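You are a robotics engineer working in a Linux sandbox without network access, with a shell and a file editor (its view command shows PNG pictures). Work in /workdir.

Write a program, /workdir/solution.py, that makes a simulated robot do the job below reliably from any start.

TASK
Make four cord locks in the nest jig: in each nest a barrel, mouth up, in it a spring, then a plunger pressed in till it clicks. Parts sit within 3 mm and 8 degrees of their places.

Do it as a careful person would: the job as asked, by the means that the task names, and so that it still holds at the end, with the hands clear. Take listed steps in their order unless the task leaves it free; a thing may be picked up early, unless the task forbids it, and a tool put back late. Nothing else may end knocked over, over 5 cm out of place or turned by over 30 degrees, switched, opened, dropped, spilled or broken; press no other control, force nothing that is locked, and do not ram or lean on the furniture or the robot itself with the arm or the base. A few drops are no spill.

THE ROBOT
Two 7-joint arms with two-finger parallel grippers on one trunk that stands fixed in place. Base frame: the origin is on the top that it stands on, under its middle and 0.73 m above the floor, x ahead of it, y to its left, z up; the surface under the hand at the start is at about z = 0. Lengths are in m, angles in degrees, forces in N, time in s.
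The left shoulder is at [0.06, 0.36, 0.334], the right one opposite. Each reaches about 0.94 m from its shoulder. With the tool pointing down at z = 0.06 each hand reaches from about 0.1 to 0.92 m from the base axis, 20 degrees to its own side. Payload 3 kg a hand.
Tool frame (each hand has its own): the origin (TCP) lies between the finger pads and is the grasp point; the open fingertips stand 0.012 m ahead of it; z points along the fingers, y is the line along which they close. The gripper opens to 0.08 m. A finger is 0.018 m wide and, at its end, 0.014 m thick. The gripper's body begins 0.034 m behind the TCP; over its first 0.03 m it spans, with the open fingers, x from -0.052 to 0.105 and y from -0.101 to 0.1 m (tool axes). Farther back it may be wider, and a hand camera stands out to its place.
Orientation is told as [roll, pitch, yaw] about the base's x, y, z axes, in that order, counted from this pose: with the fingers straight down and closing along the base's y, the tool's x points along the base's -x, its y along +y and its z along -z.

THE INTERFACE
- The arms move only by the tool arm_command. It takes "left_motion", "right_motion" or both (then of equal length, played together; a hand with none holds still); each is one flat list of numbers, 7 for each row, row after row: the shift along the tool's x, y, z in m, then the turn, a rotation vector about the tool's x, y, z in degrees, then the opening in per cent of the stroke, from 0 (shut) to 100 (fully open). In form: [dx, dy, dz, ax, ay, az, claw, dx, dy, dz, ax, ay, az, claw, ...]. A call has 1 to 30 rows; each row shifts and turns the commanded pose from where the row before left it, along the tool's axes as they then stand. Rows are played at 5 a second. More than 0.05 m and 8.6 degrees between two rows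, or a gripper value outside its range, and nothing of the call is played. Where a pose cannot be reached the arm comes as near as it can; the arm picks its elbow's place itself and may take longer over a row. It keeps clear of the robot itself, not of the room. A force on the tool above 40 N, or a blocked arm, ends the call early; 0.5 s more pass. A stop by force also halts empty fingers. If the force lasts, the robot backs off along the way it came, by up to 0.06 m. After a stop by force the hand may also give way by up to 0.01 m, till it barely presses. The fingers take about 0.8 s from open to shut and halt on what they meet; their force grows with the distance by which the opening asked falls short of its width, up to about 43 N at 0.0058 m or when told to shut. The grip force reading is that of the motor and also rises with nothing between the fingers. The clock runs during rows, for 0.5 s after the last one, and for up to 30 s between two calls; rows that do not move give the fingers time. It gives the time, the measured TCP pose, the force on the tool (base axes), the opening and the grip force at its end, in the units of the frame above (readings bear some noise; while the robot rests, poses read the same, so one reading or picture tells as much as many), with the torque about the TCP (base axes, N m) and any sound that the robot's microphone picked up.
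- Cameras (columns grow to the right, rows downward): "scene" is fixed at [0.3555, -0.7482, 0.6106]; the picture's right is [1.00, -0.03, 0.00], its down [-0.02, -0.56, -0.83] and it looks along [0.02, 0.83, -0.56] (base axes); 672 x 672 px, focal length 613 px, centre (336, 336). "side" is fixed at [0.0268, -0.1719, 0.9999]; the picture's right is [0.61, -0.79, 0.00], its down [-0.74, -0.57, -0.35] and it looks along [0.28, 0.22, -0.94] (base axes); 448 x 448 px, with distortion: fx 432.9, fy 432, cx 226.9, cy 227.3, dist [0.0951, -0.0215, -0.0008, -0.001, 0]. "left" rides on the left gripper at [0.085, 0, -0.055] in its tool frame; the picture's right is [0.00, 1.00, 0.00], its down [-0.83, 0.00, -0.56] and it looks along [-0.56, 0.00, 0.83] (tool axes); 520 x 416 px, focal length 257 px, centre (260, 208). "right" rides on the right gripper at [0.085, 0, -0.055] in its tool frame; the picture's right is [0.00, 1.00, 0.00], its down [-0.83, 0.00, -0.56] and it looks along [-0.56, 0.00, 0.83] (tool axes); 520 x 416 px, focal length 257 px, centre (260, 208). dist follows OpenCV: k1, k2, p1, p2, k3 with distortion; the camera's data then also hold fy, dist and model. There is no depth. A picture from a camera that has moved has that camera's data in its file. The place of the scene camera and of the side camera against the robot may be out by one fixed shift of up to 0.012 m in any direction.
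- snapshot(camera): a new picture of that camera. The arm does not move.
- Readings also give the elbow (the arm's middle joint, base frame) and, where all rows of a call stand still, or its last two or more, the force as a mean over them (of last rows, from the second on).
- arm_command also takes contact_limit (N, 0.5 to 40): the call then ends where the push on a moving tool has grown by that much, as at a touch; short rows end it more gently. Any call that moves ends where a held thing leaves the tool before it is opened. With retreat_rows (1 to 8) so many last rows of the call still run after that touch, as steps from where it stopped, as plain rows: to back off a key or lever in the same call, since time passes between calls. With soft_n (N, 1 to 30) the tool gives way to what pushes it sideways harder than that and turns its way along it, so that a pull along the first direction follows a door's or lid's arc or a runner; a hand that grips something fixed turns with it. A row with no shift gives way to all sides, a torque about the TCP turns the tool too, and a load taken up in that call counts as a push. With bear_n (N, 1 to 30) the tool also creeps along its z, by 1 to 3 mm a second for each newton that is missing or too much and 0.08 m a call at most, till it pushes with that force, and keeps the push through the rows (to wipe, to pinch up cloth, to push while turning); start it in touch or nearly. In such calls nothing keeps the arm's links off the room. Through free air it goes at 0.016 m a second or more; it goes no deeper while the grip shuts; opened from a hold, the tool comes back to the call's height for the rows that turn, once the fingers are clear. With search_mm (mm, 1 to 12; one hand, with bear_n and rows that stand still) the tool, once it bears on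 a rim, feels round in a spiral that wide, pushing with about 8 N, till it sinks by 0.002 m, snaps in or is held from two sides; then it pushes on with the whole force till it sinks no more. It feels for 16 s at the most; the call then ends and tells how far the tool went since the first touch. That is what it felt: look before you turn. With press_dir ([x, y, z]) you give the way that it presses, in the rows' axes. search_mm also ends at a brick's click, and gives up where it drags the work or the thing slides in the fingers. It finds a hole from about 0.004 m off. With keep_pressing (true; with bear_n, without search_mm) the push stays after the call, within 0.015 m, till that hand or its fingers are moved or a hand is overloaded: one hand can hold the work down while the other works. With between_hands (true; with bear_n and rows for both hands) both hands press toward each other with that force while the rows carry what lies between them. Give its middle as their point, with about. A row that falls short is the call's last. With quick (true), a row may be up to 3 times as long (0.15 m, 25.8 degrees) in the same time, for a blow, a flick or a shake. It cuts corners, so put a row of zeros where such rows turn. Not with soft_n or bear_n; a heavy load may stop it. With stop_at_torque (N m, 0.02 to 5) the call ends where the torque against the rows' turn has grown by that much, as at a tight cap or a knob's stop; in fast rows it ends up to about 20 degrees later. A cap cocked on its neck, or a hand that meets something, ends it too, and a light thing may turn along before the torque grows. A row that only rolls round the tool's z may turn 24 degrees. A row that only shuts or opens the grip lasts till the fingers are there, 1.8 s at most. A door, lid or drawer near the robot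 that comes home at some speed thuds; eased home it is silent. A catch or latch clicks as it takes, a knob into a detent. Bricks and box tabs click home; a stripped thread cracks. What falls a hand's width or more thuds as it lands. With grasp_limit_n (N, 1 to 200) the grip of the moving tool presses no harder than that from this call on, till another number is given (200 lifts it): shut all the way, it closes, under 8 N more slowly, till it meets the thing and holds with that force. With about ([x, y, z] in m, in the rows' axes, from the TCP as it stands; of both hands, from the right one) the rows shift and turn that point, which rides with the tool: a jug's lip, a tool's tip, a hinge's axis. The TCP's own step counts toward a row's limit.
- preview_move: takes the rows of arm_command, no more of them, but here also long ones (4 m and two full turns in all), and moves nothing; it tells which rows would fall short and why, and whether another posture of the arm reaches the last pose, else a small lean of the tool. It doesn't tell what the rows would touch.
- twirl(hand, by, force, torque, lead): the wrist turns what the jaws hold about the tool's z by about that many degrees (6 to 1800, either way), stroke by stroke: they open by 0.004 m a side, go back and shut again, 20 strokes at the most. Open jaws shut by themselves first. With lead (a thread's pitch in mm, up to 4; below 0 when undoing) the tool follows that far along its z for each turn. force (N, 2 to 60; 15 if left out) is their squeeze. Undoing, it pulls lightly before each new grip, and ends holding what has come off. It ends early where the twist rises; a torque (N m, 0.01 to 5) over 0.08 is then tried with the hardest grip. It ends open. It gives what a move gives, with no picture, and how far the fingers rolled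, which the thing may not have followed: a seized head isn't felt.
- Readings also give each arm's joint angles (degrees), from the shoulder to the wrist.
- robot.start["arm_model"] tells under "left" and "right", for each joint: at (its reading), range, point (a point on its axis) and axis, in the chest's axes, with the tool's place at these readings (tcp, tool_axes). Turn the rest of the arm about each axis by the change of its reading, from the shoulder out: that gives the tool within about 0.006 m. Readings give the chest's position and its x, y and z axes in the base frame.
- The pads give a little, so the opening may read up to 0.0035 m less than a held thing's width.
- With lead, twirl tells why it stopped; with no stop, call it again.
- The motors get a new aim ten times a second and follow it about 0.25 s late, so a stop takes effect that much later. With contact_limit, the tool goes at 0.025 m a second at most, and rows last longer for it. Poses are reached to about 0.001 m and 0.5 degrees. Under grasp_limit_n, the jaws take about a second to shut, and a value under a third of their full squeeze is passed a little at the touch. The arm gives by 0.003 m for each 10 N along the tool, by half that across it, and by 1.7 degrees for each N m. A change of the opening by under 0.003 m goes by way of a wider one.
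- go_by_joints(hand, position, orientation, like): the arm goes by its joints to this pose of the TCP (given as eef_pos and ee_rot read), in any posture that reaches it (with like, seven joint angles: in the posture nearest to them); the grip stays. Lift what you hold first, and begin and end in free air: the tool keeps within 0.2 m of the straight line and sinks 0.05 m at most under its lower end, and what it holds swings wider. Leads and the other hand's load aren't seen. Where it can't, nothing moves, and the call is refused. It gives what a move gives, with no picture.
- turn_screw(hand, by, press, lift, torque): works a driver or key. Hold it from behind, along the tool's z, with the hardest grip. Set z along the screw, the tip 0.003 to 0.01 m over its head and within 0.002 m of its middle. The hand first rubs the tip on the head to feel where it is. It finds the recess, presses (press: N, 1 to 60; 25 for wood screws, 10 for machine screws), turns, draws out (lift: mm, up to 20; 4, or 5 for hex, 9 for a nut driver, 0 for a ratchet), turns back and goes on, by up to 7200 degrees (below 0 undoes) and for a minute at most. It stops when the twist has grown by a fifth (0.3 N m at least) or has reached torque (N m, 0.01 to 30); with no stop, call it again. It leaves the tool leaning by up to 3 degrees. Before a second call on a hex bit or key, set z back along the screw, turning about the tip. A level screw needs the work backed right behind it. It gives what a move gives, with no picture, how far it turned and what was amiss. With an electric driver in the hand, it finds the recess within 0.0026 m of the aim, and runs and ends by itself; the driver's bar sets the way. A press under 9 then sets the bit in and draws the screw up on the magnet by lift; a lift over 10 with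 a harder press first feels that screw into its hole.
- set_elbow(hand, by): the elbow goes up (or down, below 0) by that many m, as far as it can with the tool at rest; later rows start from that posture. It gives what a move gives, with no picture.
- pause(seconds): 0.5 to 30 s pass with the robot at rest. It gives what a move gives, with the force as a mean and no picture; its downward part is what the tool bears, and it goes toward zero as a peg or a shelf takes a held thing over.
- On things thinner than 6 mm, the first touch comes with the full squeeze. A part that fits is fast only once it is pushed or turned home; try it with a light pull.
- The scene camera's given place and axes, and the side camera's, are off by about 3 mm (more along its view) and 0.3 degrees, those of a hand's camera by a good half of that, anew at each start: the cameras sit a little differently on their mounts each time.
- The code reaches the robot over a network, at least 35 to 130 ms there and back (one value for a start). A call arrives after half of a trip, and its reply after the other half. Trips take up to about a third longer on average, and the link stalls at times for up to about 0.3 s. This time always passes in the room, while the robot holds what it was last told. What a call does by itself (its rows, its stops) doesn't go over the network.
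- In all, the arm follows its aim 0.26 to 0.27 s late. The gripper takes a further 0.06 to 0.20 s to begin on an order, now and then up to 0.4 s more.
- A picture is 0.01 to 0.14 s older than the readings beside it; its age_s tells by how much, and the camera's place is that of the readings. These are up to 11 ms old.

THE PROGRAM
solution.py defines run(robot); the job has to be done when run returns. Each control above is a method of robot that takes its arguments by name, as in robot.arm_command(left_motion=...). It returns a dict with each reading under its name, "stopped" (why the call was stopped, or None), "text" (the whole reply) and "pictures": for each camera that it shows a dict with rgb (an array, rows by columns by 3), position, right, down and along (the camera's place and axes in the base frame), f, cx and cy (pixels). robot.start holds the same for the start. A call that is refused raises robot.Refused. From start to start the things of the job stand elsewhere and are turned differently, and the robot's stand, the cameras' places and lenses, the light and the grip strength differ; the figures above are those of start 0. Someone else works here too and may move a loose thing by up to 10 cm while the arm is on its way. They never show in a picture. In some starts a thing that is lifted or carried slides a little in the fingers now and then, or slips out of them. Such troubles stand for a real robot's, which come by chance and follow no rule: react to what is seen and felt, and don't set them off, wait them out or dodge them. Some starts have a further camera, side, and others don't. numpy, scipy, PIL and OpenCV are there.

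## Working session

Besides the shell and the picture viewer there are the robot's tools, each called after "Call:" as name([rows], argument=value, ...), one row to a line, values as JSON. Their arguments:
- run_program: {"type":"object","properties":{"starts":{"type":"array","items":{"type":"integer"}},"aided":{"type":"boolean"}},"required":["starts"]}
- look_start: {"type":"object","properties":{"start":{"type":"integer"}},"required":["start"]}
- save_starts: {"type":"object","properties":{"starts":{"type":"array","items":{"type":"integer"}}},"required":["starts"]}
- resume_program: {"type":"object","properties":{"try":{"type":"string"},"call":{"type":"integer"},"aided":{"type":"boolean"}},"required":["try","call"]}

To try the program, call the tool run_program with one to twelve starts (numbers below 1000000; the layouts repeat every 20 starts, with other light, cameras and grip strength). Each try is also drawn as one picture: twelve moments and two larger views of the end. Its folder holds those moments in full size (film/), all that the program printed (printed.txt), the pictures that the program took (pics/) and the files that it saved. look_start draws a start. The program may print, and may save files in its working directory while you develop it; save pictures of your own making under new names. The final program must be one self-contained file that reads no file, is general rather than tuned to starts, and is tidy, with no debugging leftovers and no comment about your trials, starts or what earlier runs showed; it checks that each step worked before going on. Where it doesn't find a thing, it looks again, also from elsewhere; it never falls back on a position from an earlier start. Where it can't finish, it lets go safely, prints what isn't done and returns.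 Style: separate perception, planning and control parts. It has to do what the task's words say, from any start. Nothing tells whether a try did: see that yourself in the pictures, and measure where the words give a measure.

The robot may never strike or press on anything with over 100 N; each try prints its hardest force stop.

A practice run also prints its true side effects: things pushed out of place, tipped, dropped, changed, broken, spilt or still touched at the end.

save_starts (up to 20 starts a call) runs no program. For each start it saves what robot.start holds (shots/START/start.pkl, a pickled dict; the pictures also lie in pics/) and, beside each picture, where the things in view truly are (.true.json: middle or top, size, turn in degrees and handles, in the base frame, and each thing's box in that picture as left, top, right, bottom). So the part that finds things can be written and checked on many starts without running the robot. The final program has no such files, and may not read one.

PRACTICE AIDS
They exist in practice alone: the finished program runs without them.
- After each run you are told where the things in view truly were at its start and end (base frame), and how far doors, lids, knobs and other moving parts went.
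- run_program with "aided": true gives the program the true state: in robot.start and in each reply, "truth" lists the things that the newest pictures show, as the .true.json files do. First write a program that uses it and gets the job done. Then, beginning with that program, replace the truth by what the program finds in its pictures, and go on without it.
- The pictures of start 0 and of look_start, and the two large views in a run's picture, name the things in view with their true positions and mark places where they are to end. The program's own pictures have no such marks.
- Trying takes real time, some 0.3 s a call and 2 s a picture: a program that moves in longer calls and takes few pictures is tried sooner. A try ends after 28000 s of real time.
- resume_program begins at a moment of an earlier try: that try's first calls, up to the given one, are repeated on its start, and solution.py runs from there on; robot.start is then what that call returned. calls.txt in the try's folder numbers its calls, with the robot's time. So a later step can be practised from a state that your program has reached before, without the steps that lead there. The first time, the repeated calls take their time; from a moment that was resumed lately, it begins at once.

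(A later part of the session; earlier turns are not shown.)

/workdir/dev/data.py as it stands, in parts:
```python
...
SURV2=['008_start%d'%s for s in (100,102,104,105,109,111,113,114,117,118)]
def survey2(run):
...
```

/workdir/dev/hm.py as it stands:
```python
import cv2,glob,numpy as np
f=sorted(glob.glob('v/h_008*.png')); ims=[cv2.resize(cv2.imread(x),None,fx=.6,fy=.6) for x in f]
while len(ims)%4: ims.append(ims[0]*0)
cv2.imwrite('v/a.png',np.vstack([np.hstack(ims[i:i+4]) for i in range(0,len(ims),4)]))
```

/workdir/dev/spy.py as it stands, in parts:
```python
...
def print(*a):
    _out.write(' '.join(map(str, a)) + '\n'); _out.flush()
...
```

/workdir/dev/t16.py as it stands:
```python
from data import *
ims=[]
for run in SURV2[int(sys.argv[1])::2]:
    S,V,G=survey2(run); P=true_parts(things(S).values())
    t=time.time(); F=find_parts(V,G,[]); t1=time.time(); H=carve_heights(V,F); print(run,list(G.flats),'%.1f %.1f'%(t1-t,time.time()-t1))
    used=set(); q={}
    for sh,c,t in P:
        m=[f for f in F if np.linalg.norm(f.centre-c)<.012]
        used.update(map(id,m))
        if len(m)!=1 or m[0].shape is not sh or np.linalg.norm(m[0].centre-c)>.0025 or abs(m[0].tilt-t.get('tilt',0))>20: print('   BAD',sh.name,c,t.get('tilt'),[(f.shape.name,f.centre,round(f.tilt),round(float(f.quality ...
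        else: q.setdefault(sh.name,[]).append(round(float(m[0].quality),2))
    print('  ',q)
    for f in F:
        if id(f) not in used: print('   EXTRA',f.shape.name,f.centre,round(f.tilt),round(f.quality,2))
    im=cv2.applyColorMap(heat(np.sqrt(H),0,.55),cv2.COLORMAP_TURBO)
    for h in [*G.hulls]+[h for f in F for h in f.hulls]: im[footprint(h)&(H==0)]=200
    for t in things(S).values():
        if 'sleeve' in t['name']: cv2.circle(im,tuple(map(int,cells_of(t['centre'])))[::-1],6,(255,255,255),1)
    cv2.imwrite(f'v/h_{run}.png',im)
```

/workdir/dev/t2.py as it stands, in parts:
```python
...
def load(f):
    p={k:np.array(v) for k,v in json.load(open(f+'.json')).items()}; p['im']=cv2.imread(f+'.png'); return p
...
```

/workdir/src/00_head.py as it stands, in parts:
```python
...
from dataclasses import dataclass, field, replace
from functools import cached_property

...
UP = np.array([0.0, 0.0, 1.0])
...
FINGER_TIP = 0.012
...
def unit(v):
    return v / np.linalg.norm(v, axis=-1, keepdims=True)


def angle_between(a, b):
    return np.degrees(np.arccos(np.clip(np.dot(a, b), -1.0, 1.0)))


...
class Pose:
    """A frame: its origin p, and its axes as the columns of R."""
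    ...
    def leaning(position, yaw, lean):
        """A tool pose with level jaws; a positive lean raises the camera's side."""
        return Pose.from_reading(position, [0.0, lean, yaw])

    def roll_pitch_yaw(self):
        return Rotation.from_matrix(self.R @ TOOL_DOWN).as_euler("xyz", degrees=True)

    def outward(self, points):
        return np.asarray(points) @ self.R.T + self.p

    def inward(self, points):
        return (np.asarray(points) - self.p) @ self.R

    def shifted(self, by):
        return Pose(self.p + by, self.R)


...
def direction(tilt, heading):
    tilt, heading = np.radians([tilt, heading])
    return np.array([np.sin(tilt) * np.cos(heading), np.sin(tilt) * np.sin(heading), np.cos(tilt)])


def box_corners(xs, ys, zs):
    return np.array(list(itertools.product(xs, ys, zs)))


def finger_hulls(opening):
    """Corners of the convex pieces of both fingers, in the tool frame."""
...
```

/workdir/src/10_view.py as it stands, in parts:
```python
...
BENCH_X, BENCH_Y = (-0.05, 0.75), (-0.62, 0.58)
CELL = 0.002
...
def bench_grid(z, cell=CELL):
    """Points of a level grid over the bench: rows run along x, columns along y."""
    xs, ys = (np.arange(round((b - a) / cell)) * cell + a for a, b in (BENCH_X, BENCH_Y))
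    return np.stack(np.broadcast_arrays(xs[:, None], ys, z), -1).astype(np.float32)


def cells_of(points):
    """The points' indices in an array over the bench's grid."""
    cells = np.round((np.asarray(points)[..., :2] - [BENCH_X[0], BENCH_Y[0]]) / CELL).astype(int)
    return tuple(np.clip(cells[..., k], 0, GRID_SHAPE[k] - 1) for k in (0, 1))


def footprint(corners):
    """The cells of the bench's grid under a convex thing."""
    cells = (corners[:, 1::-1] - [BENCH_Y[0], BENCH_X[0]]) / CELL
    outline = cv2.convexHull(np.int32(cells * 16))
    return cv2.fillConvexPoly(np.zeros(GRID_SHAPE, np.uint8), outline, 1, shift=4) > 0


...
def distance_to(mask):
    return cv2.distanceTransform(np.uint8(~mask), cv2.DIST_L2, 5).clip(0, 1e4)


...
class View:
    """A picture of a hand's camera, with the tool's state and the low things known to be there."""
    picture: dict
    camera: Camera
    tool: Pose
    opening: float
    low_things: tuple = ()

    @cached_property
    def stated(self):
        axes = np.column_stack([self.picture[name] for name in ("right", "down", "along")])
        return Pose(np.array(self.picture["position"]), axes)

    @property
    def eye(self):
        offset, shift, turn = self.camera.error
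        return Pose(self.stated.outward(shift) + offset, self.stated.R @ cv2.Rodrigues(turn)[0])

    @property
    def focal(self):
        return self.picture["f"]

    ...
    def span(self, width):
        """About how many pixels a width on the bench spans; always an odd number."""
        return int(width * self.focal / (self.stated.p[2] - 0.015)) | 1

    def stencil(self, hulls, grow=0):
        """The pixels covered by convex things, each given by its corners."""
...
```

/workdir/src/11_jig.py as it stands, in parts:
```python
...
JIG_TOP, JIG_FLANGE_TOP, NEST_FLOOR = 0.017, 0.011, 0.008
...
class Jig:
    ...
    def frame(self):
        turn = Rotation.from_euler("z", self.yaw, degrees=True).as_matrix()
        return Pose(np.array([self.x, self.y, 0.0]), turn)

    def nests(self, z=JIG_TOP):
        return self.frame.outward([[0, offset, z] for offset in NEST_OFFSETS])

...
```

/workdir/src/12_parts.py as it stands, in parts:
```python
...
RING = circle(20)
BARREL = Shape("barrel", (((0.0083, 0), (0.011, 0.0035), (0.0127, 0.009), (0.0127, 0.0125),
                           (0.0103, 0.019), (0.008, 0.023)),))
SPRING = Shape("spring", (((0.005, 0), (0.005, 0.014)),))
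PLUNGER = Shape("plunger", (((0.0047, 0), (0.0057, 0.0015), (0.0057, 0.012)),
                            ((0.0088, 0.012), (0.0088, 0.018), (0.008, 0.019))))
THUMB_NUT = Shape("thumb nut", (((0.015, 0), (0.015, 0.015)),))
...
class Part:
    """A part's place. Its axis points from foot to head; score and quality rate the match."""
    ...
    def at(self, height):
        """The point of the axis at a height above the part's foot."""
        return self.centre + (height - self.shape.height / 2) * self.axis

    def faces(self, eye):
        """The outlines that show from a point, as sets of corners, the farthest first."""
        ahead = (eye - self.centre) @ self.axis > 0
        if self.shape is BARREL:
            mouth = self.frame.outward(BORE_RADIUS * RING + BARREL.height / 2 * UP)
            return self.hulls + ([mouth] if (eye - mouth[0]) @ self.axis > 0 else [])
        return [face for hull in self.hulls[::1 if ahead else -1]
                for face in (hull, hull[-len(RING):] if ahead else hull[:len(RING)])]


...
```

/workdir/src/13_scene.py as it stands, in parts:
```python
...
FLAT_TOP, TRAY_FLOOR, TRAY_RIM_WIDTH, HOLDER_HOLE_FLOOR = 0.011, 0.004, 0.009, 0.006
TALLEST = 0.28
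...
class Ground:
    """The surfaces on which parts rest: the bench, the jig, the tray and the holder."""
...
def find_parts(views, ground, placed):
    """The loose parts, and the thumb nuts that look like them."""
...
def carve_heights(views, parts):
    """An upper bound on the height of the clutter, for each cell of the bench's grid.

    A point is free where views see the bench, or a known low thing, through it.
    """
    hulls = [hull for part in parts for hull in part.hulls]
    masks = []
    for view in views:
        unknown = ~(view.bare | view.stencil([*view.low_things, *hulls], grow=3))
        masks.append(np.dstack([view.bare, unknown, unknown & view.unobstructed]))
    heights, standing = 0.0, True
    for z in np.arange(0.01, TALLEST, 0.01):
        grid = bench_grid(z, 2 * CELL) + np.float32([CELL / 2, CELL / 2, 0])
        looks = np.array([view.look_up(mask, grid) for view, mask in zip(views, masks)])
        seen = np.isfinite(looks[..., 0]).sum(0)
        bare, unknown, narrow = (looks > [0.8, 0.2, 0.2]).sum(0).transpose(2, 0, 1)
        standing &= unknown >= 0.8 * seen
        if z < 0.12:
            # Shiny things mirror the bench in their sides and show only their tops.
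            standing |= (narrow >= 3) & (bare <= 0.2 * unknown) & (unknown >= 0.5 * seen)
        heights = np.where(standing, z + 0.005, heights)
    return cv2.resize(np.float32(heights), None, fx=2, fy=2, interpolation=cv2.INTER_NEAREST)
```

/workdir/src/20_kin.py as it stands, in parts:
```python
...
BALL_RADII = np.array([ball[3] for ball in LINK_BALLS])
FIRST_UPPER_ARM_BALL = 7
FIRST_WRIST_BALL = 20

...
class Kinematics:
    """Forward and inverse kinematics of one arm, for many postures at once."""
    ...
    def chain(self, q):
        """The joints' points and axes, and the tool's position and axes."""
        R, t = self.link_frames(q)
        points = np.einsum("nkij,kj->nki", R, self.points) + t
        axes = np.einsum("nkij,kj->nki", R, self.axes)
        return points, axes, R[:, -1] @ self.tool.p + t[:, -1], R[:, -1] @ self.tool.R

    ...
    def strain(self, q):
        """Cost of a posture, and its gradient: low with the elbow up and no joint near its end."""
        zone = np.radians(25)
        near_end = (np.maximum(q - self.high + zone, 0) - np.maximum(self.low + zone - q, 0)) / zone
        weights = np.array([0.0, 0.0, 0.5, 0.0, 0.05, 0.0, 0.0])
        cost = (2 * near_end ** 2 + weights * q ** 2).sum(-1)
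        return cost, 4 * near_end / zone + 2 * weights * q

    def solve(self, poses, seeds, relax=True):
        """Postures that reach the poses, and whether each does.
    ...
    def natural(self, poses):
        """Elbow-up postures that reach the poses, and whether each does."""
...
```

View /workdir/v/a.png

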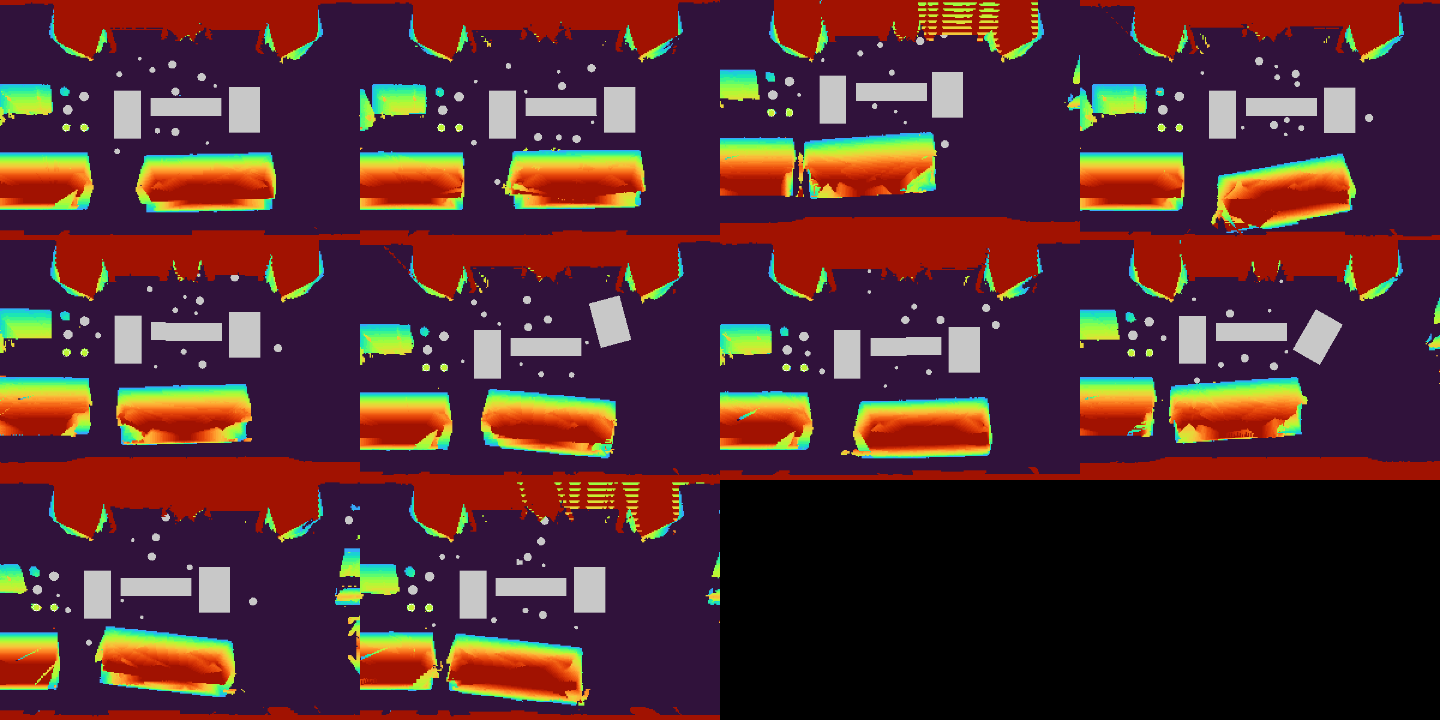

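```bash
cd /workdir && python - <<'E'
p='src/10_view.py'; s=open(p).read()
s=s.replace('''    @cached_property
    def unobstructed(self):
        """All but the fingers and the large things, whose fringe is kept: parts may stand there."""
        cores = distance_to(self.bare | self.stencil(self.low_things)) > self.span(0.03)
        return self.clear & (distance_to(cores) > self.span(0.013))
''','''    def large_things(self, fringe=0.0):
        """Where things much wider than any part show, less a fringe of that width."""
        cores = distance_to(self.bare | self.stencil(self.low_things)) > self.span(0.03)
        return distance_to(cores) <= self.span(0.03 - fringe) + 1

    @cached_property
    def unobstructed(self):
        """Where a part could show; it may stand in front of a large thing's fringe."""
        return self.clear & ~self.large_things(fringe=0.018)
''')
open(p,'w').write(s)
p='src/13_scene.py'; s=open(p).read()
s=s.replace("unknown & view.unobstructed]","unknown & ~view.large_things()]")
open(p,'w').write(s)
E
(python dev/t16.py 0 > v/o0.txt 2>&1 & python dev/t16.py 1 > v/o1.txt 2>&1; wait); cat v/o0.txt v/o1.txt | grep -v "{'"; python dev/hm.py
```

```text
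008_start100 ['tray', 'holder'] 7.0 2.6
008_start104 ['tray', 'holder'] 5.7 2.4
   EXTRA thumb nut [ 0.2206 -0.3897  0.0075] 0 1.02
008_start109 ['tray', 'holder'] 6.0 2.2
008_start113 ['tray', 'holder'] 5.2 2.6
008_start117 ['tray', 'holder'] 5.8 2.3
   BAD plunger [ 0.309 -0.031  0.019] 30 [('plunger', array([ 0.3108, -0.0305,  0.0175]), 0, 0.62)]
   EXTRA barrel [0.0827 0.542  0.0115] 180 0.66
   EXTRA plunger [0.3336 0.5147 0.0095] 0 0.57
   EXTRA spring [0.0533 0.4453 0.005 ] 90 0.54
008_start102 ['tray', 'holder'] 5.8 2.3
   EXTRA spring [ 0.3119 -0.6206  0.005 ] 90 0.54
008_start105 ['tray', 'holder'] 5.6 2.2
008_start111 ['tray', 'holder'] 5.0 2.2
   BAD spring [0.291  0.136  0.0136] 180 [('spring', array([0.2905, 0.1351, 0.007 ]), 0, 0.58)]
008_start114 ['tray', 'holder'] 6.5 2.4
   EXTRA plunger [0.2822 0.5676 0.0095] 0 0.66
008_start118 ['tray', 'holder'] 6.1 2.5
   EXTRA plunger [0.3347 0.5671 0.0095] 0 0.65
   EXTRA spring [ 0.4325 -0.3756  0.007 ] 0 0.79
```

View /workdir/v/a.png

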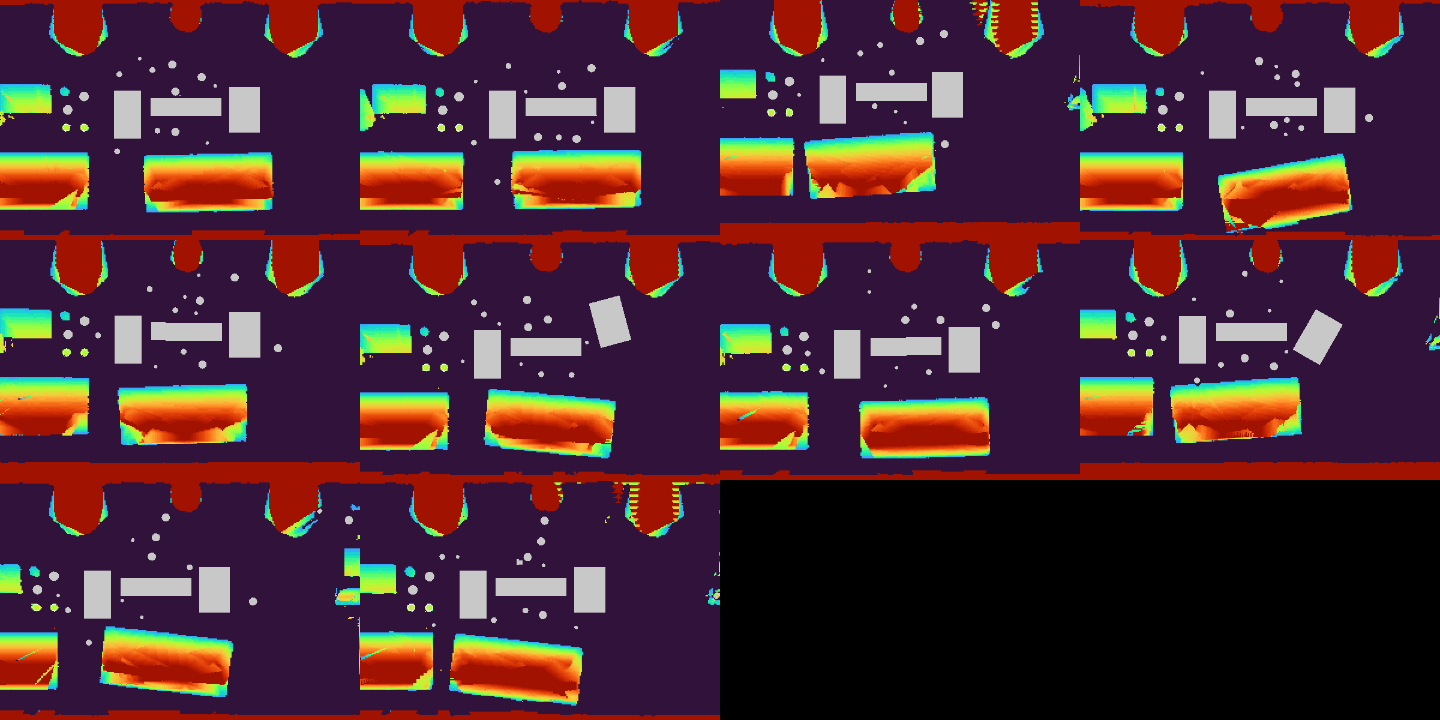

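```bash
cd /workdir && cat > src/21_space.py <<'E'


# ---- Free space -----------------------------------------------------------------------

def skin(corners, step):
    """Points on the faces of a block with eight corners."""
    block = corners.reshape(2, 2, 2, 3)
    for axis in range(3):
        first, last = np.moveaxis(block, axis, 0)
        count = int(np.linalg.norm(last - first, axis=-1).max() / step) + 2
        block = np.linspace(first, last, count, axis=axis)
    outer = np.ones(block.shape[:3], bool)
    outer[1:-1, 1:-1, 1:-1] = False
    return block[outer]


def finger_points(opening):
    return np.vstack([skin(hull, 0.005 if hull[:, 2].max() > 0 else 0.01)
                      for hull in finger_hulls(opening)])


HAND_POINTS = np.vstack([skin(box_corners(*box), 0.018) for box in (
    ((-0.022, 0.022), (-0.1, 0.1), (-0.05, -0.034)),
    ((-0.052, 0.032), (-0.102, 0.102), (-0.095, -0.05)),
    ((-0.045, 0.045), (-0.09, 0.045), (-0.145, -0.1)),
    ((0.03, 0.08), (-0.01, 0.01), (-0.105, -0.07)),
    ((0.075, 0.107), (-0.02, 0.02), (-0.09, -0.055)))])
LOAD_POINTS = skin(box_corners((-0.012, 0.012), (-0.012, 0.012), (0.012, 0.024)), 0.013)
HAND_CAMERA = np.array([0.085, 0.0, -0.055])
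HAND_CAMERA_SLANT = 34


@dataclass(frozen=True, eq=False)
class Block:
    """A box grown sideways by a radius; a cylinder if the box has no width."""
    frame: Pose
    half_size: tuple
    radius: float

    @staticmethod
    def around(part):
        return Block(part.frame, (0, 0, part.shape.height / 2), part.shape.radius)

    def gaps(self, points):
        x, y, z = np.moveaxis(np.maximum(np.abs(self.frame.inward(points)) - self.half_size, 0), -1, 0)
        return np.hypot(np.maximum(np.hypot(x, y) - self.radius, 0), z)


# The robot's trunk: its foot, its neck, the bracket that juts out, and the pole.
TRUNK = [Block(Pose(np.array(centre), np.eye(3)), half_size, radius) for centre, half_size, radius in (
    ((0, 0, 0), (0, 0, 0.045), 0.052), ((0, 0, 0), (0, 0, 0.105), 0.04),
    ((-0.016, 0, 0.1125), (0.094, 0.025, 0.01), 0.0), ((-0.045, 0, 0.5), (0.05, 0, 0.4), 0.02))]


class Space:
    """Distances from the things that stay put: clutter, fixtures, the back wall and the trunk."""
    LEVELS = np.float32([TRAY_FLOOR, NEST_FLOOR, FLAT_TOP, JIG_TOP, *np.arange(0.025, TALLEST, 0.01)])

    def __init__(self, ground, clutter):
        heights = np.maximum(ground.heights, np.where(footprint(0.075 * RING), 0, clutter))
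        self.reaches = np.dstack([distance_to(heights > below + 1e-4) * CELL
                                  for below in (0, *self.LEVELS[:-1])])
        open_rows = np.flatnonzero((clutter < TALLEST / 2).mean(1) > 0.1)
        self.wall = BENCH_X[0] + CELL * open_rows.max()

    def gaps(self, points):
        sideways = np.maximum(self.reaches[cells_of(points)] - np.float32(CELL / 2), 0)
        above = np.maximum(np.float32(points[..., 2:]) - self.LEVELS, 0)
        clutter = np.sqrt((sideways ** 2 + above ** 2).min(-1))
        return np.min([clutter, self.wall - points[..., 0], *(b.gaps(points) for b in TRUNK)], 0)


def ball_gaps(points, centres, radii):
    """The distance from each set of points to the nearest of its set of balls."""
    squares = ((points ** 2).sum(-1)[..., None] + (centres ** 2).sum(-1)[..., None, :]
               - 2 * points @ np.swapaxes(centres, -1, -2))
    return (np.sqrt(np.maximum(squares, 0)) - radii).min(-1)
E
cat > src/22_plan.py <<'E'


# ---- Postures and routes --------------------------------------------------------------

HOVER = 0.092
FINGER_GAP, HAND_GAP, ARM_GAP, SWING_GAP = 0.001, 0.005, 0.01, 0.012
JOINT_WEIGHTS = np.array([1.0, 1.0, 0.7, 0.7, 0.4, 0.4, 0.25])


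@dataclass(frozen=True, eq=False)
class Stance:
    """A pose of the tool, with the posture in which the arm takes it."""
    pose: Pose
    posture: np.ndarray


@dataclass(frozen=True, eq=False)
class Reach:
    """A pose of the tool, the stance in free air from which it is reached, and what it costs."""
    pose: Pose
    hover: Stance
    cost: float


def joint_travel(a, b):
    return np.linalg.norm((a - b) * JOINT_WEIGHTS, axis=-1)


def own_side_stance(kinematics, x, y, z, yaw, lean):
    """A stance high over the bench; y counts toward the arm's own side."""
    pose = Pose.leaning([x, y * np.sign(kinematics.points[0, 1]), z], yaw, lean)
    return Stance(pose, kinematics.natural([pose])[0][0])


def park_stance(kinematics):
    return own_side_stance(kinematics, 0.42, 0.52, 0.36, 0, 0)


def survey_stances(kinematics):
    """A round of stances from which an arm's camera sees its half of the bench from all sides."""
    return [own_side_stance(kinematics, *place) for place in (
        (0.54, 0.44, 0.34, 180, 10), (0.54, 0.26, 0.34, 180, 10), (0.54, 0.08, 0.34, 180, 10),
        (0.46, 0.08, 0.32, 0, 20), (0.28, 0.02, 0.23, 0, 30), (0.26, 0.17, 0.23, 0, 30),
        (0.46, 0.26, 0.32, 0, 20), (0.34, 0.36, 0.30, 0, 25), (0.46, 0.44, 0.32, 0, 20))]


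class Navigator:
    """Finds postures and routes for one arm while the other is parked."""

    def __init__(self, kinematics, parked, space, parts):
        self.kinematics, self.space, self.parts = kinematics, space, parts
        park = park_stance(parked)
        self.parked_balls = np.vstack([parked.balls(park.posture[None])[0],
                                       park.pose.outward([0, 0, -0.07])])
        self.parked_radii = np.r_[BALL_RADII, 0.115] + 0.015

    def margins(self, p, R, postures, tips, skip=None):
        """How far beyond their least gaps the fingers, the hand and the arm stay from everything.

        Returns the least margin of each pose, and a cost that grows as things come near.
        """
        parts = [Block.around(part) for part in self.parts if part is not skip]
        tips, hand = (np.einsum("nij,kj->nki", R, x) + p[:, None] for x in (tips, HAND_POINTS))
        balls = self.kinematics.balls(postures)
        arm, radii = balls[:, FIRST_UPPER_ARM_BALL:], BALL_RADII[FIRST_UPPER_ARM_BALL:]
        own = ball_gaps(hand[:, ::5], balls[:, :FIRST_ELBOW_BALL], BALL_RADII[:FIRST_ELBOW_BALL])
        least, cost = own.min(1) - 2 * ARM_GAP, 0.0
        for points, gap, scale in ((tips, FINGER_GAP, 0.004), (hand, HAND_GAP, 0.008),
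                                   (arm, ARM_GAP + radii, 0.012)):
            gaps = np.minimum(self.space.gaps(points),
                              ball_gaps(points, self.parked_balls, self.parked_radii))
            low = points[..., 2] < 0.1
            gaps[low] = np.min([gaps[low], *(block.gaps(points[low]) for block in parts)], 0)
            cost = cost + np.log1p(np.exp((gap - gaps) / scale).sum(1))
            least = np.minimum(least, (np.minimum(gaps, points[..., 2]) - gap).min(1))
        return least, cost

    def reaches(self, poses, opening, skip=None):
        """Those of the poses that the tool can slide to, from above or else from above and behind."""
        tips, found = finger_points(opening), []
        for back in (0.0, 0.06):
            if not poses:
                break
            p, R = np.array([a.p for a in poses]), np.array([a.R for a in poses])
            ways = np.maximum(HOVER - p[:, 2:], 0) * UP - back * R[:, :, 2] * [1, 1, 0]
            hovers = [pose.shifted(way) for pose, way in zip(poses, ways)]
            down, good = self.kinematics.natural(poses)
            up, reached = self.kinematics.solve(hovers, down, relax=False)
            least, cost = self.margins(p, R, down, tips, skip)
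            good &= reached & (least > -1e-6)
            for share in (0.3, 0.6, 1.0):
                if good.any():
                    least = self.margins((p + share * ways)[good], R[good],
                                         (down + share * (up - down))[good], tips, skip)[0]
                    good[good] = least > 0.004 * share ** 2
            cost = 0.3 * cost + self.kinematics.strain(down)[0] + 5 * back
            found += [Reach(poses[i], Stance(hovers[i], up[i]), cost[i]) for i in np.flatnonzero(good)]
            poses = [pose for pose, done in zip(poses, good) if not done and pose.R[2, 2] > -0.99]
        return found

    def can_swing(self, start, end, opening):
        """Whether the straight line between two postures keeps clear of everything."""
        count = int(joint_travel(start.posture, end.posture) / 0.04) + 3
        postures = np.linspace(start.posture, end.posture, count)
        _, _, p, R = self.kinematics.chain(postures)
        if (np.linalg.norm(p - np.linspace(p[0], p[-1], count), axis=1).max() > 0.17
                or p[:, 2].min() < min(p[0, 2], p[-1, 2]) - 0.035):
            return False
        least = self.margins(p, R, postures, np.vstack([finger_points(opening)[::3], LOAD_POINTS]))[0]
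        needed = [least[k] - 0.003 + 0.03 * joint_travel(postures, postures[k]) for k in (0, -1)]
        return bool((least >= np.minimum(np.min(needed, 0), SWING_GAP)).all())

    def route(self, start, end, opening):
        """The stances of the shortest clear way, its end included; None if there is none."""
        if self.can_swing(start, end, opening):
            return [end]
        halfway = (start.posture + end.posture) / 2
        _, _, p, R = self.kinematics.chain(halfway[None])
        poses, seeds = zip(*((Pose(np.r_[s.pose.p[:2], max(z, s.pose.p[2])], s.pose.R), s.posture)
                             for s in (start, Stance(Pose(p[0], R[0]), halfway), end)
                             for z in (0.13, 0.22, 0.35)))
        stops = [Stance(pose, posture) for pose, posture, reached
                 in zip(poses, *self.kinematics.solve(poses, np.array(seeds))) if reached]
        stops.append(own_side_stance(self.kinematics, 0.33, 0.05, 0.35, 0, 0))
        clear = cache(lambda a, b: self.can_swing(a, b, opening))
        ways = [(start, *via, end) for count in (1, 2, 3) for via in itertools.permutations(stops, count)]
        ways.sort(key=lambda way: sum(0.1 + joint_travel(a.posture, b.posture)
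                                      for a, b in zip(way, way[1:])))
        return next((way[1:] for way in ways if all(map(clear, way, way[1:]))), None)

    def viewpoints(self, spot, posture, count, slant, taken=()):
        """Reaches from which the camera sees a spot from different sides, at about that slant."""
        options = []
        for distance, lean in sorted(itertools.product((0.155, 0.21, 0.3), (20, 0, -20)),
                                     key=lambda option: view_cost(*option, slant)):
            aimed_at = HAND_CAMERA + distance * direction(-HAND_CAMERA_SLANT, 0)
            poses = [Pose.leaning(spot, yaw, lean) for yaw in range(0, 360, 20)]
            poses = [pose.shifted(-pose.R @ aimed_at) for pose in poses]
            poses = [pose for pose in poses if self.sees(pose.outward(HAND_CAMERA), spot)]
            options += [replace(reach, cost=reach.cost + view_cost(distance, lean, slant))
                        for reach in self.reaches(poses, 0.04)]
            chosen = spread_out(options, spot, posture, count, taken)
            if len(chosen) == count:
                break
        return chosen

    def sees(self, eye, spot):
        return self.space.gaps(np.linspace(eye, spot + 0.02 * unit(eye - spot), 30)).min() > 0.004


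def view_cost(distance, lean, slant):
    return 15 * (distance - 0.155) + abs(HAND_CAMERA_SLANT - lean - slant) / 30


def spread_out(options, spot, posture, count, taken):
    """The cheapest viewpoints, count at most, whose bearings differ from each other's and the taken."""
    def bearing(eye):
        return unit((eye - spot)[:2])

    chosen, eyes = [], list(taken)
    while len(chosen) < count:
        options = [reach for reach in options if all(
            angle_between(bearing(reach.pose.outward(HAND_CAMERA)), bearing(eye)) > 55 for eye in eyes)]
        if not options:
            break
        chosen.append(min(options, key=lambda r: r.cost + 0.3 * joint_travel(r.hover.posture, posture)))
        posture = chosen[-1].hover.posture
        eyes.append(chosen[-1].pose.outward(HAND_CAMERA))
    return chosen
E
sed -i 's/^FIRST_WRIST_BALL = 20/FIRST_ELBOW_BALL = 11/' src/20_kin.py
sed -i 's/^from functools import cached_property/from functools import cache, cached_property/' src/00_head.py; python --version; tail -30 runs/008_start100/out.txt | cut -c1-200; ls runs
```

```text
Python 3.13.15
   . 37 shot 15 left
   . 38 t52 l J [0 0 0 0 0 0 0]  -> [339.8, 360.1, 299.7] [0.0, 24.9, 0.2] F [0.3, -0.1, 0.0] w 80.1 
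   . 39 shot 16 left
   . 40 t54 l J [ 1  0 -1  0  0  0  0]  -> [460.5, 440.2, 319.9] [-0.2, 20.2, 0.0] F [-0.2, -0.5, -0.6] w 80.1 
   . 41 shot 17 left
   . 42 t55 l J [1 0 0 0 0 0 0]  -> [420.6, 519.7, 360.0] [0.1, -0.1, 0.1] F [-0.1, 0.3, 0.0] w 80.1 
J [0.304 0.001 0.   ]
   . 43 t59 r J [-5  0  5  0  0  0  0]  -> [303.1, 1.2, 200.3] [0.0, 19.9, 0.1] F [0.0, 0.1, 0.8] w 80.2 
   . 44 t61 r J [-2  0  1  0 -1  0  0]  -> [314.4, 0.8, 80.2] [0.0, 20.1, 0.1] F [0.2, 0.5, -0.3] w 80.2 
   . 45 shot 18 right
   . 46 t62 r J [-4  0  4  0  0 -1  0]  -> [303.7, 1.4, 85.4] [0.4, 20.2, -50.1] F [1.5, 0.5, 0.4] w 80.2 
   . 47 shot 19 right
   . 48 t65 r J [0 0 0 0 0 0 0]  -> [303.7, 0.9, 84.7] [0.1, 19.9, 60.3] F [-0.3, 0.1, -0.6] w 80.2 
   . 49 shot 20 right
   . 50 t67 r J [-3  0  3  0 -1  0  0]  -> [304.1, 1.2, 84.5] [0.2, 9.9, 120.4] F [0.1, 0.2, -0.2] w 80.2 
   . 51 shot 21 right
   . 52 t68 r 5 x [  34.7    0.  -197. ]  -> [307.0, 1.4, 289.9] [0.1, 9.8, 120.2] F [-0.1, 0.9, -1.1] w 80.2 
   . 53 t72 r J [ 1  0 -1  0  0  0  0]  -> [419.7, -520.6, 359.7] [-0.1, -0.1, 0.1] F [0.1, 0.1, 0.3] w 80.2 
   . 54 t75 l J [-8  0  8  0  0  0  0]  -> [304.1, 1.4, 200.1] [-0.1, 20.1, 0.0] F [-0.7, -1.4, 0.6] w 80.1 
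   . 55 t77 l J [-1  0  1  0  0  0  0]  -> [314.0, 1.1, 80.1] [0.0, 20.2, 0.0] F [0.0, -0.6, 0.5] w 80.1 
   . 56 shot 22 left
   . 57 t78 l J [-4  0  3  0 -1 -1  1]  -> [305.0, 1.2, 85.4] [-0.1, 20.1, 50.2] F [0.3, 0.6, 1.0] w 80.1 
   . 58 shot 23 left
   . 59 t81 l J [0 0 0 0 0 0 0]  -> [303.9, 1.1, 85.4] [0.1, 19.8, -60.2] F [0.4, 0.7, -0.5] w 80.1 
   . 60 shot 24 left
   . 61 t83 l J [-3  0  3  0 -1  0  1]  -> [304.2, 1.3, 85.3] [0.0, 9.9, -119.9] F [-0.2, 1.1, 0.9] w 80.1 
   . 62 shot 25 left
   . 63 t85 l 5 x [  34.7    0.  -197. ]  -> [302.7, 2.4, 284.1] [0.1, 9.9, -120.1] F [0.4, -0.2, 0.3] w 80.1 
   . 64 t88 l J [ 1  0 -1  0  0  0  1]  -> [419.9, 520.2, 359.5] [-0.1, 0.1, 0.3] F [0.2, 0.9, 0.1] w 80.1 
real 56 cpu 2
002_start0
003_start0
004_start0
005_start0
006_start2
007_start12
007_start13
007_start14
007_start17
007_start18
007_start19
007_start5
008_start100
008_start102
008_start104
008_start105
008_start109
008_start111
008_start113
008_start114
008_start117
008_start118
```

```bash
cd /workdir && cat > src/23_grasp.py <<'E'


# ---- Grips, and where to put things ---------------------------------------------------

BARREL_TOP = NEST_FLOOR + BARREL.height
ASSEMBLY = (BARREL, SPRING, PLUNGER)
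SEATS = {BARREL: NEST_FLOOR, SPRING: 0.0105, PLUNGER: 0.024}
GRIP_HEIGHTS = {BARREL: 0.011, SPRING: 0.0105, PLUNGER: 0.0145}
PAD_DEPTH = 0.0035
JAW_PLAY = 0.008
LEANS = (0, 15, -15, 28, -24, -30, 40, 46, 52)


@dataclass(frozen=True, eq=False)
class Goal:
    """A point to put a part on, a level that the fingers must stay over, and the longest fall."""
    spot: np.ndarray
    rim: float
    fall: float


def nest_goal(nest, shape):
    rim, fall = {BARREL: (JIG_TOP, 0.006), SPRING: (BARREL_TOP, 0.018),
                 PLUNGER: (BARREL_TOP, 0.0)}[shape]
    return Goal(np.r_[nest[:2], SEATS[shape]], rim, fall)


def bench_goals(space, parts, near):
    """A few free places on the bench, with much room round them."""
    taken = np.any([footprint(part.points) for part in parts] + [footprint(0.12 * RING)], 0)
    room = np.minimum(space.reaches[..., 0], distance_to(taken) * CELL)
    grid = bench_grid(0.0).astype(float)
    worth = (np.minimum(room, 0.11) + 0.3 * np.minimum(space.reaches[..., 8], 0.15)
             - 0.06 * np.linalg.norm(grid - near, axis=2))
    worth[(room < 0.035) | (np.abs(grid[..., 0] - 0.34) > 0.2) | (np.abs(grid[..., 1]) > 0.42)] = -1
    goals = []
    while len(goals) < 3 and worth.max() > -1:
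        spot = grid[np.unravel_index(worth.argmax(), worth.shape)]
        goals.append(Goal(spot, 0.0, 0.004))
        worth[np.linalg.norm(grid - spot, axis=2) < 0.15] = -1
    return goals


@dataclass(frozen=True)
class Grip:
    """The point of a part's axis that the pads take, its place across them, and the tool's angles."""
    height: float
    width: float
    pad_x: float
    lean: float
    yaws: tuple

    def poses(self, part):
        poses = [Pose.leaning(part.at(self.height), yaw, self.lean) for yaw in self.yaws]
        return [pose.shifted(-pose.R @ [self.pad_x, 0, FINGER_TIP - PAD_DEPTH]) for pose in poses]


@dataclass(frozen=True, eq=False)
class Transfer:
    """A plan to take a part and put it down; held is the part in the tool's frame."""
    grip: Grip
    pick: Reach
    put: Reach
    held: Part
    goal: Goal
    cost: float


def grip_options(part, tilts):
    """Grips that let a part be put down at one of the tilts: (cost, grip, lean at putting down)."""
    heading = np.degrees(np.arctan2(part.axis[1], part.axis[0]))
    across = GRIP_HEIGHTS[part.shape], 2 * part.shape.radius
    if abs(part.axis[2]) > 0.999:
        ways = [(*across, sense, tuple(range(0, 360, 15))) for sense in ((1, -1) if part.tilt else (1,))]
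    else:
        ways = [(*across, sense, (heading + 90 - 90 * sense,)) for sense in (1, -1)]
    if abs(part.tilt - 90) < 15 and tilts == [part.tilt]:
        ways.append((part.shape.height / 2, part.shape.height, 0, (heading + 90, heading - 90)))
    options = []
    for (height, width, sense, yaws), tilt, lean, pad_x in itertools.product(
            ways, tilts, LEANS, (0.0, 0.003, -0.003, 0.0055, -0.0055)):
        put_lean = lean - sense * (part.tilt - tilt)
        cost = (abs(lean) / 50 + abs(put_lean) / 50 + (pad_x / 0.005) ** 2
                + abs(tilt - tilts[0]) / 6 + (sense == 0))
        if min(LEANS) <= put_lean <= max(LEANS):
            options.append((cost, Grip(height, width, pad_x, lean, yaws), put_lean))
    return sorted(options, key=lambda option: option[0])


def put_poses(held, lean, goal, opening):
    """The tool's poses at which a held part can be let go onto a goal, and how far it then falls."""
    level = Pose.leaning(np.zeros(3), 0, lean)
    lowest, tips = (level.outward(x)[:, 2].min() for x in (held.points, finger_points(opening)))
    fall = max(goal.rim + 1.1 * FINGER_GAP - tips - (goal.spot[2] - lowest), 0)
    poses = [Pose.leaning(goal.spot + (fall - lowest) * UP, yaw, lean) for yaw in range(0, 360, 15)]
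    return [pose.shifted(-pose.R @ held.centre * [1, 1, 0]) for pose in poses], fall


def plan_transfer(navigator, posture, part, goals, tilts):
    """The cheapest way for an arm to bring a part to one of the goals; None if it has none."""
    @cache
    def picks(grip):
        opening = grip.width + JAW_PLAY
        poses = grip.poses(part)
        if poses[0].outward(finger_points(opening))[:, 2].min() < FINGER_GAP:
            return []
        return navigator.reaches(poses, opening, skip=part)

    best = None
    for cost, grip, lean in grip_options(part, tilts):
        if best and cost > best.cost - 1.0:
            break
        for goal in goals if picks(grip) else ():
            held = part.seen_from(picks(grip)[0].pose)
            poses, fall = put_poses(held, lean, goal, grip.width + JAW_PLAY)
            puts = navigator.reaches(poses, grip.width + JAW_PLAY, part) if fall <= goal.fall else []
            for pick, put in itertools.product(picks(grip), puts):
                total = (cost + pick.cost + put.cost + fall / (goal.fall + 0.001)
                         + 0.1 * joint_travel(posture, pick.hover.posture)
                         + 0.3 * joint_travel(pick.hover.posture, put.hover.posture))
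                if not best or total < best.cost:
                    best = Transfer(grip, pick, put, held, goal, total)
    return best
E
python - <<'E'
p='/workdir/src/12_parts.py'; s=open(p).read()
s=s.replace('''    def faces(self, eye):''','''    def seen_from(self, pose):
        return replace(self, centre=pose.inward(self.centre), axis=self.axis @ pose.R)

    def carried_by(self, pose):
        return replace(self, centre=pose.outward(self.centre), axis=pose.R @ self.axis)

    def faces(self, eye):''')
open(p,'w').write(s)
E
cat > dev/mk.py <<'E'
from data import *
for run in SURV2[int(sys.argv[1])::2]:
    S,V,G=survey2(run); F=find_parts(V,G,[]); H=carve_heights(V,F)
    pickle.dump(dict(jig=(G.jig.x,G.jig.y,G.jig.yaw),flats=G.flats,H=H,F=[(f.shape.name,f.centre,f.axis) for f in F]),open(f'/workdir/v/w_{run}.pkl','wb'))
E
(python dev/mk.py 0 & python dev/mk.py 1; wait)
cat >> dev/data.py <<'E'
SH={s.name:s for s in (BARREL,SPRING,PLUNGER,THUMB_NUT)}
def world(run):
    d=pickle.load(open(f'/workdir/v/w_{run}.pkl','rb')); G=Ground(Jig(*d['jig']),d['flats'])
    F=[Part(SH[n],c,a) for n,c,a in d['F']]
    st=pickle.load(open(f'/workdir/runs/{run}/start.pkl','rb'))
    chest=Pose(np.array(st['chest position']),np.array(st['chest axes']).T)
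    K={h:Kinematics(st['arm_model'][h],chest) for h in ('left','right')}
    return G,F,Space(G,d['H']),K
E
cat > dev/t19.py <<'E'
from data import *
for run in SURV2[int(sys.argv[1])::2]:
    G,F,sp,K=world(run); print(run,'wall',sp.wall)
    for f in F:
        if f.shape is THUMB_NUT or abs(f.centre[1])>.44: continue
        out=[];t=time.time()
        for h,o in (('left','right'),('right','left')):
            N=Navigator(K[h],K[o],sp,F); P=park_stance(K[h])
            if f.tilt<5: T=plan_transfer(N,P.posture,f,[nest_goal(G.jig.nests()[3],f.shape)],[0])
            else: T=plan_transfer(N,P.posture,f,bench_goals(sp,F,f.centre),[0,5,9,13] if f.tilt<110 else [98,105,112])
            if not T: out.append(h[0]+' none'); continue
            r1=N.route(P,T.pick.hover,.04); r2=N.route(T.pick.hover,T.put.hover,.03); vp=N.viewpoints(f.centre,P.posture,2,34)
            out.append('%s c%.1f l%d/%d x%.0f r%s,%s v%d'%(h[0],T.cost,T.grip.lean,round(T.put.pose.roll_pitch_yaw()[1]),T.grip.pad_x*1e3,r1 and len(r1),r2 and len(r2),len(vp)))
        print('  ',f.shape.name[0],f.centre[:2].round(2),round(f.tilt),' | '.join(out),'%.1fs'%(time.time()-t))
E
export OMP_NUM_THREADS=1; (python dev/t19.py 0 > v/o0.txt 2>&1 & python dev/t19.py 1 > v/o1.txt 2>&1; wait); cat v/o1.txt; tail -3 v/o0.txt
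```

```text
008_start102 wall 0.732
   b [0.41 0.1 ] 0 l c3.6 l0/0 x0 r2,1 v2 | r c3.0 l0/0 x0 r2,1 v2 9.4s
   b [0.18 0.15] 0 l c4.6 l28/28 x-3 r1,1 v2 | r c2.2 l0/0 x0 r2,1 v2 7.1s
   b [ 0.41 -0.03] 0 l c3.3 l0/0 x0 r2,1 v2 | r c2.6 l0/0 x0 r2,1 v2 8.8s
   b [0.24 0.05] 0 l c3.1 l0/0 x0 r1,1 v2 | r c2.1 l0/0 x0 r2,1 v2 8.1s
   p [ 0.17 -0.13] 0 l c1.3 l0/0 x0 r2,1 v2 | r c2.7 l28/28 x-3 r1,1 v2 3.7s
   p [0.41 0.04] 0 l c2.0 l-15/-15 x0 r2,1 v2 | r c1.3 l0/0 x0 r2,1 v2 2.7s
   p [ 0.42 -0.24] 0 l c2.4 l15/15 x0 r3,2 v2 | r c1.8 l15/15 x0 r2,3 v2 3.3s
   p [ 0.56 -0.16] 0 l none | r none 8.4s
   s [0.36 0.15] 0 l c2.7 l15/15 x0 r1,1 v2 | r c2.0 l0/0 x0 r2,1 v2 5.7s
   s [ 0.25 -0.07] 0 l c2.7 l0/0 x0 r2,1 v2 | r c2.6 l0/0 x0 r1,1 v2 9.0s
   s [ 0.22 -0.24] 0 l c2.5 l-15/-15 x0 r3,1 v2 | r c4.7 l40/40 x-3 r1,1 v2 9.1s
   s [0.19 0.04] 0 l c2.6 l15/15 x0 r2,1 v2 | r c2.5 l-15/-15 x0 r2,1 v2 8.8s
008_start105 wall 0.736
   b [0.2 0.1] 0 l c3.8 l15/15 x0 r1,1 v2 | r c2.5 l0/0 x0 r2,1 v2 9.5s
   b [ 0.15 -0.02] 0 l c3.2 l0/0 x0 r2,1 v2 | r c3.1 l0/0 x0 r1,2 v2 12.1s
   b [0.37 0.03] 0 l c3.2 l0/0 x0 r1,1 v2 | r c2.5 l0/0 x0 r2,1 v2 9.4s
   b [0.34 0.34] 0 l c3.7 l15/15 x0 r1,1 v2 | r c2.4 l0/0 x0 r2,1 v2 10.1s
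   p [0.35 0.07] 0 l c2.3 l0/0 x0 r1,1 v2 | r c1.5 l0/0 x0 r2,1 v2 3.1s
   p [0.23 0.1 ] 180 l none | r none 0.2s
   p [0.21 0.04] 0 l c1.5 l15/15 x0 r1,1 v2 | r c0.9 l0/0 x0 r2,1 v2 1.5s
   p [0.38 0.12] 0 l c1.4 l0/0 x0 r1,1 v2 | r c0.6 l0/0 x0 r2,1 v2 1.2s
   s [ 0.37 -0.08] 0 l c2.7 l0/0 x0 r2,1 v2 | r c1.9 l0/0 x0 r3,1 v2 5.8s
   s [0.4  0.06] 0 l c2.3 l0/0 x0 r2,1 v2 | r c1.6 l0/0 x0 r2,1 v2 5.0s
   s [0.17 0.03] 0 l c2.9 l-15/-15 x0 r1,1 v2 | r c2.7 l-15/-15 x0 r2,1 v2 8.6s
   s [ 0.19 -0.21] 0 l c2.4 l-15/-15 x0 r2,1 v2 | r c4.6 l40/40 x-3 r1,1 v2 8.0s
008_start111 wall 0.732
   b [0.21 0.01] 0 l c2.4 l0/0 x0 r1,1 v2 | r c2.2 l0/0 x0 r2,1 v2 7.0s
   b [ 0.15 -0.06] 0 l c2.5 l0/0 x0 r2,1 v2 | r c3.5 l-15/-15 x0 r2,1 v2 9.6s
   b [ 0.24 -0.06] 0 l c2.4 l0/0 x0 r2,1 v2 | r c2.7 l0/0 x0 r1,1 v2 8.1s
   b [0.24 0.22] 0 l c5.4 l28/28 x-3 r1,1 v2 | r c2.9 l0/0 x0 r3,1 v2 12.5s
   p [ 0.4  -0.02] 0 l c1.0 l0/0 x0 r2,1 v2 | r c0.7 l0/0 x0 r2,1 v2 1.5s
   p [0.4  0.08] 0 l c0.8 l0/0 x0 r2,1 v2 | r c0.6 l0/0 x0 r2,1 v2 1.2s
   p [ 0.2  -0.21] 0 l c1.4 l15/15 x0 r2,1 v2 | r c3.9 l-30/-30 x3 r1,1 v2 6.4s
   p [ 0.16 -0.24] 0 l c1.6 l-15/-15 x0 r2,1 v2 | r c5.2 l46/46 x-6 r1,1 v2 6.5s
   s [ 0.23 -0.16] 0 l c2.3 l0/0 x0 r2,1 v2 | r c4.2 l-24/-24 x0 r1,1 v2 9.4s
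   s [0.29 0.14] 0 l c3.0 l-15/-15 x0 r1,1 v2 | r c2.0 l0/0 x0 r2,1 v2 8.2s
   s [ 0.36 -0.08] 0 l c2.0 l0/0 x0 r2,1 v2 | r c1.7 l0/0 x0 r1,1 v2 4.2s
   s [ 0.35 -0.28] 0 l c2.6 l-15/-15 x0 r3,1 v2 | r c3.1 l15/15 x0 r2,1 v2 9.2s
008_start114 wall 0.692
   b [0.37 0.03] 0 l c2.8 l0/0 x0 r2,1 v2 | r c2.7 l0/0 x0 r2,1 v2 7.8s
   b [0.28 0.13] 0 l c4.2 l15/15 x0 r1,1 v2 | r c2.9 l0/0 x0 r2,1 v2 12.2s
   b [ 0.34 -0.07] 0 l c2.3 l0/0 x0 r2,1 v2 | r c2.2 l0/0 x0 r2,1 v2 6.0s
   b [ 0.19 -0.12] 0 l c2.4 l0/0 x0 r2,1 v2 | r c4.4 l15/15 x0 r1,1 v2 10.0s
   p [ 0.06 -0.07] 0 l c3.0 l-30/-30 x3 r2,1 v2 | r c3.8 l-30/-30 x3 rNone,None v1 9.0s
   p [ 0.42 -0.23] 180 l none | r none 0.2s
   p [ 0.37 -0.15] 0 l c1.1 l0/0 x0 r3,1 v2 | r c1.1 l0/0 x0 r2,1 v2 1.4s
   p [ 0.28 -0.34] 0 l c1.8 l0/0 x0 r2,1 v2 | r c4.8 l40/40 x-6 r2,1 v2 7.1s
   s [ 0.15 -0.24] 0 l c2.9 l-15/-15 x0 r2,1 v2 | r c5.5 l46/46 x-3 r1,1 v1 9.6s
   s [0.32 0.07] 0 l c2.2 l0/0 x0 r2,1 v2 | r c2.0 l0/0 x0 r2,1 v2 5.7s
   s [0.18 0.01] 0 l c1.9 l0/0 x0 r1,1 v2 | r c1.8 l0/0 x0 r2,1 v2 2.7s
   s [0.09 0.05] 0 l c4.0 l-24/-24 x0 r2,1 v2 | r c4.1 l-30/-30 x3 r2,1 v2 10.8s
008_start118 wall 0.732
   b [ 0.4  -0.01] 0 l c2.1 l0/0 x0 r2,1 v2 | r c2.1 l0/0 x0 r2,1 v2 5.9s
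   b [ 0.21 -0.06] 0 l c2.2 l0/0 x0 r1,1 v2 | r c3.0 l0/0 x0 r2,1 v2 9.2s
   b [ 0.15 -0.02] 0 l c2.5 l0/0 x0 r1,1 v2 | r c3.0 l0/0 x0 r2,1 v2 9.4s
   b [ 0.08 -0.01] 0 l none | r none 7.8s
   p [ 0.22 -0.09] 90 l c4.7 l-30/51 x0 r2,3 v2 | r c5.9 l-30/51 x0 r2,2 v2 4.5s
   p [ 0.38 -0.07] 0 l c0.7 l0/0 x0 r2,1 v2 | r c0.6 l0/0 x0 r2,1 v2 1.7s
   p [ 0.42 -0.17] 0 l c2.3 l15/15 x0 r2,1 v2 | r c2.6 l15/15 x0 r2,1 v2 6.1s
   p [ 0.2  -0.35] 0 l c2.0 l-15/-15 x0 r3,1 v2 | r c5.7 l52/52 x-6 r2,1 v2 7.3s
   s [0.44 0.1 ] 0 l c1.6 l0/0 x0 r1,1 v2 | r c1.7 l0/0 x0 r2,1 v2 2.6s
   s [ 0.43 -0.38] 0 l none | r none 6.8s
   s [ 0.21 -0.3 ] 0 l c2.5 l-15/-15 x0 r3,1 v2 | r c5.6 l40/40 x-3 r1,1 v2 7.2s
   s [ 0.23 -0.01] 0 l c1.6 l0/0 x0 r1,1 v2 | r c1.7 l0/0 x0 r1,1 v2 1.9s
   s [ 0.41 -0.15] 0 l c2.6 l0/0 x0 r3,1 v2 | r c2.6 l0/0 x0 r2,1 v2 6.6s
   s [ 0.35 -0.21] 0 l c2.6 l0/0 x0 r3,1 v2 | r c3.4 l15/15 x0 r2,1 v2 8.5s
   s [ 0.15 -0.18] 0 l c2.7 l15/15 x0 r2,1 v2 | r c5.3 l-30/-30 x3 r1,1 v2 7.5s
```

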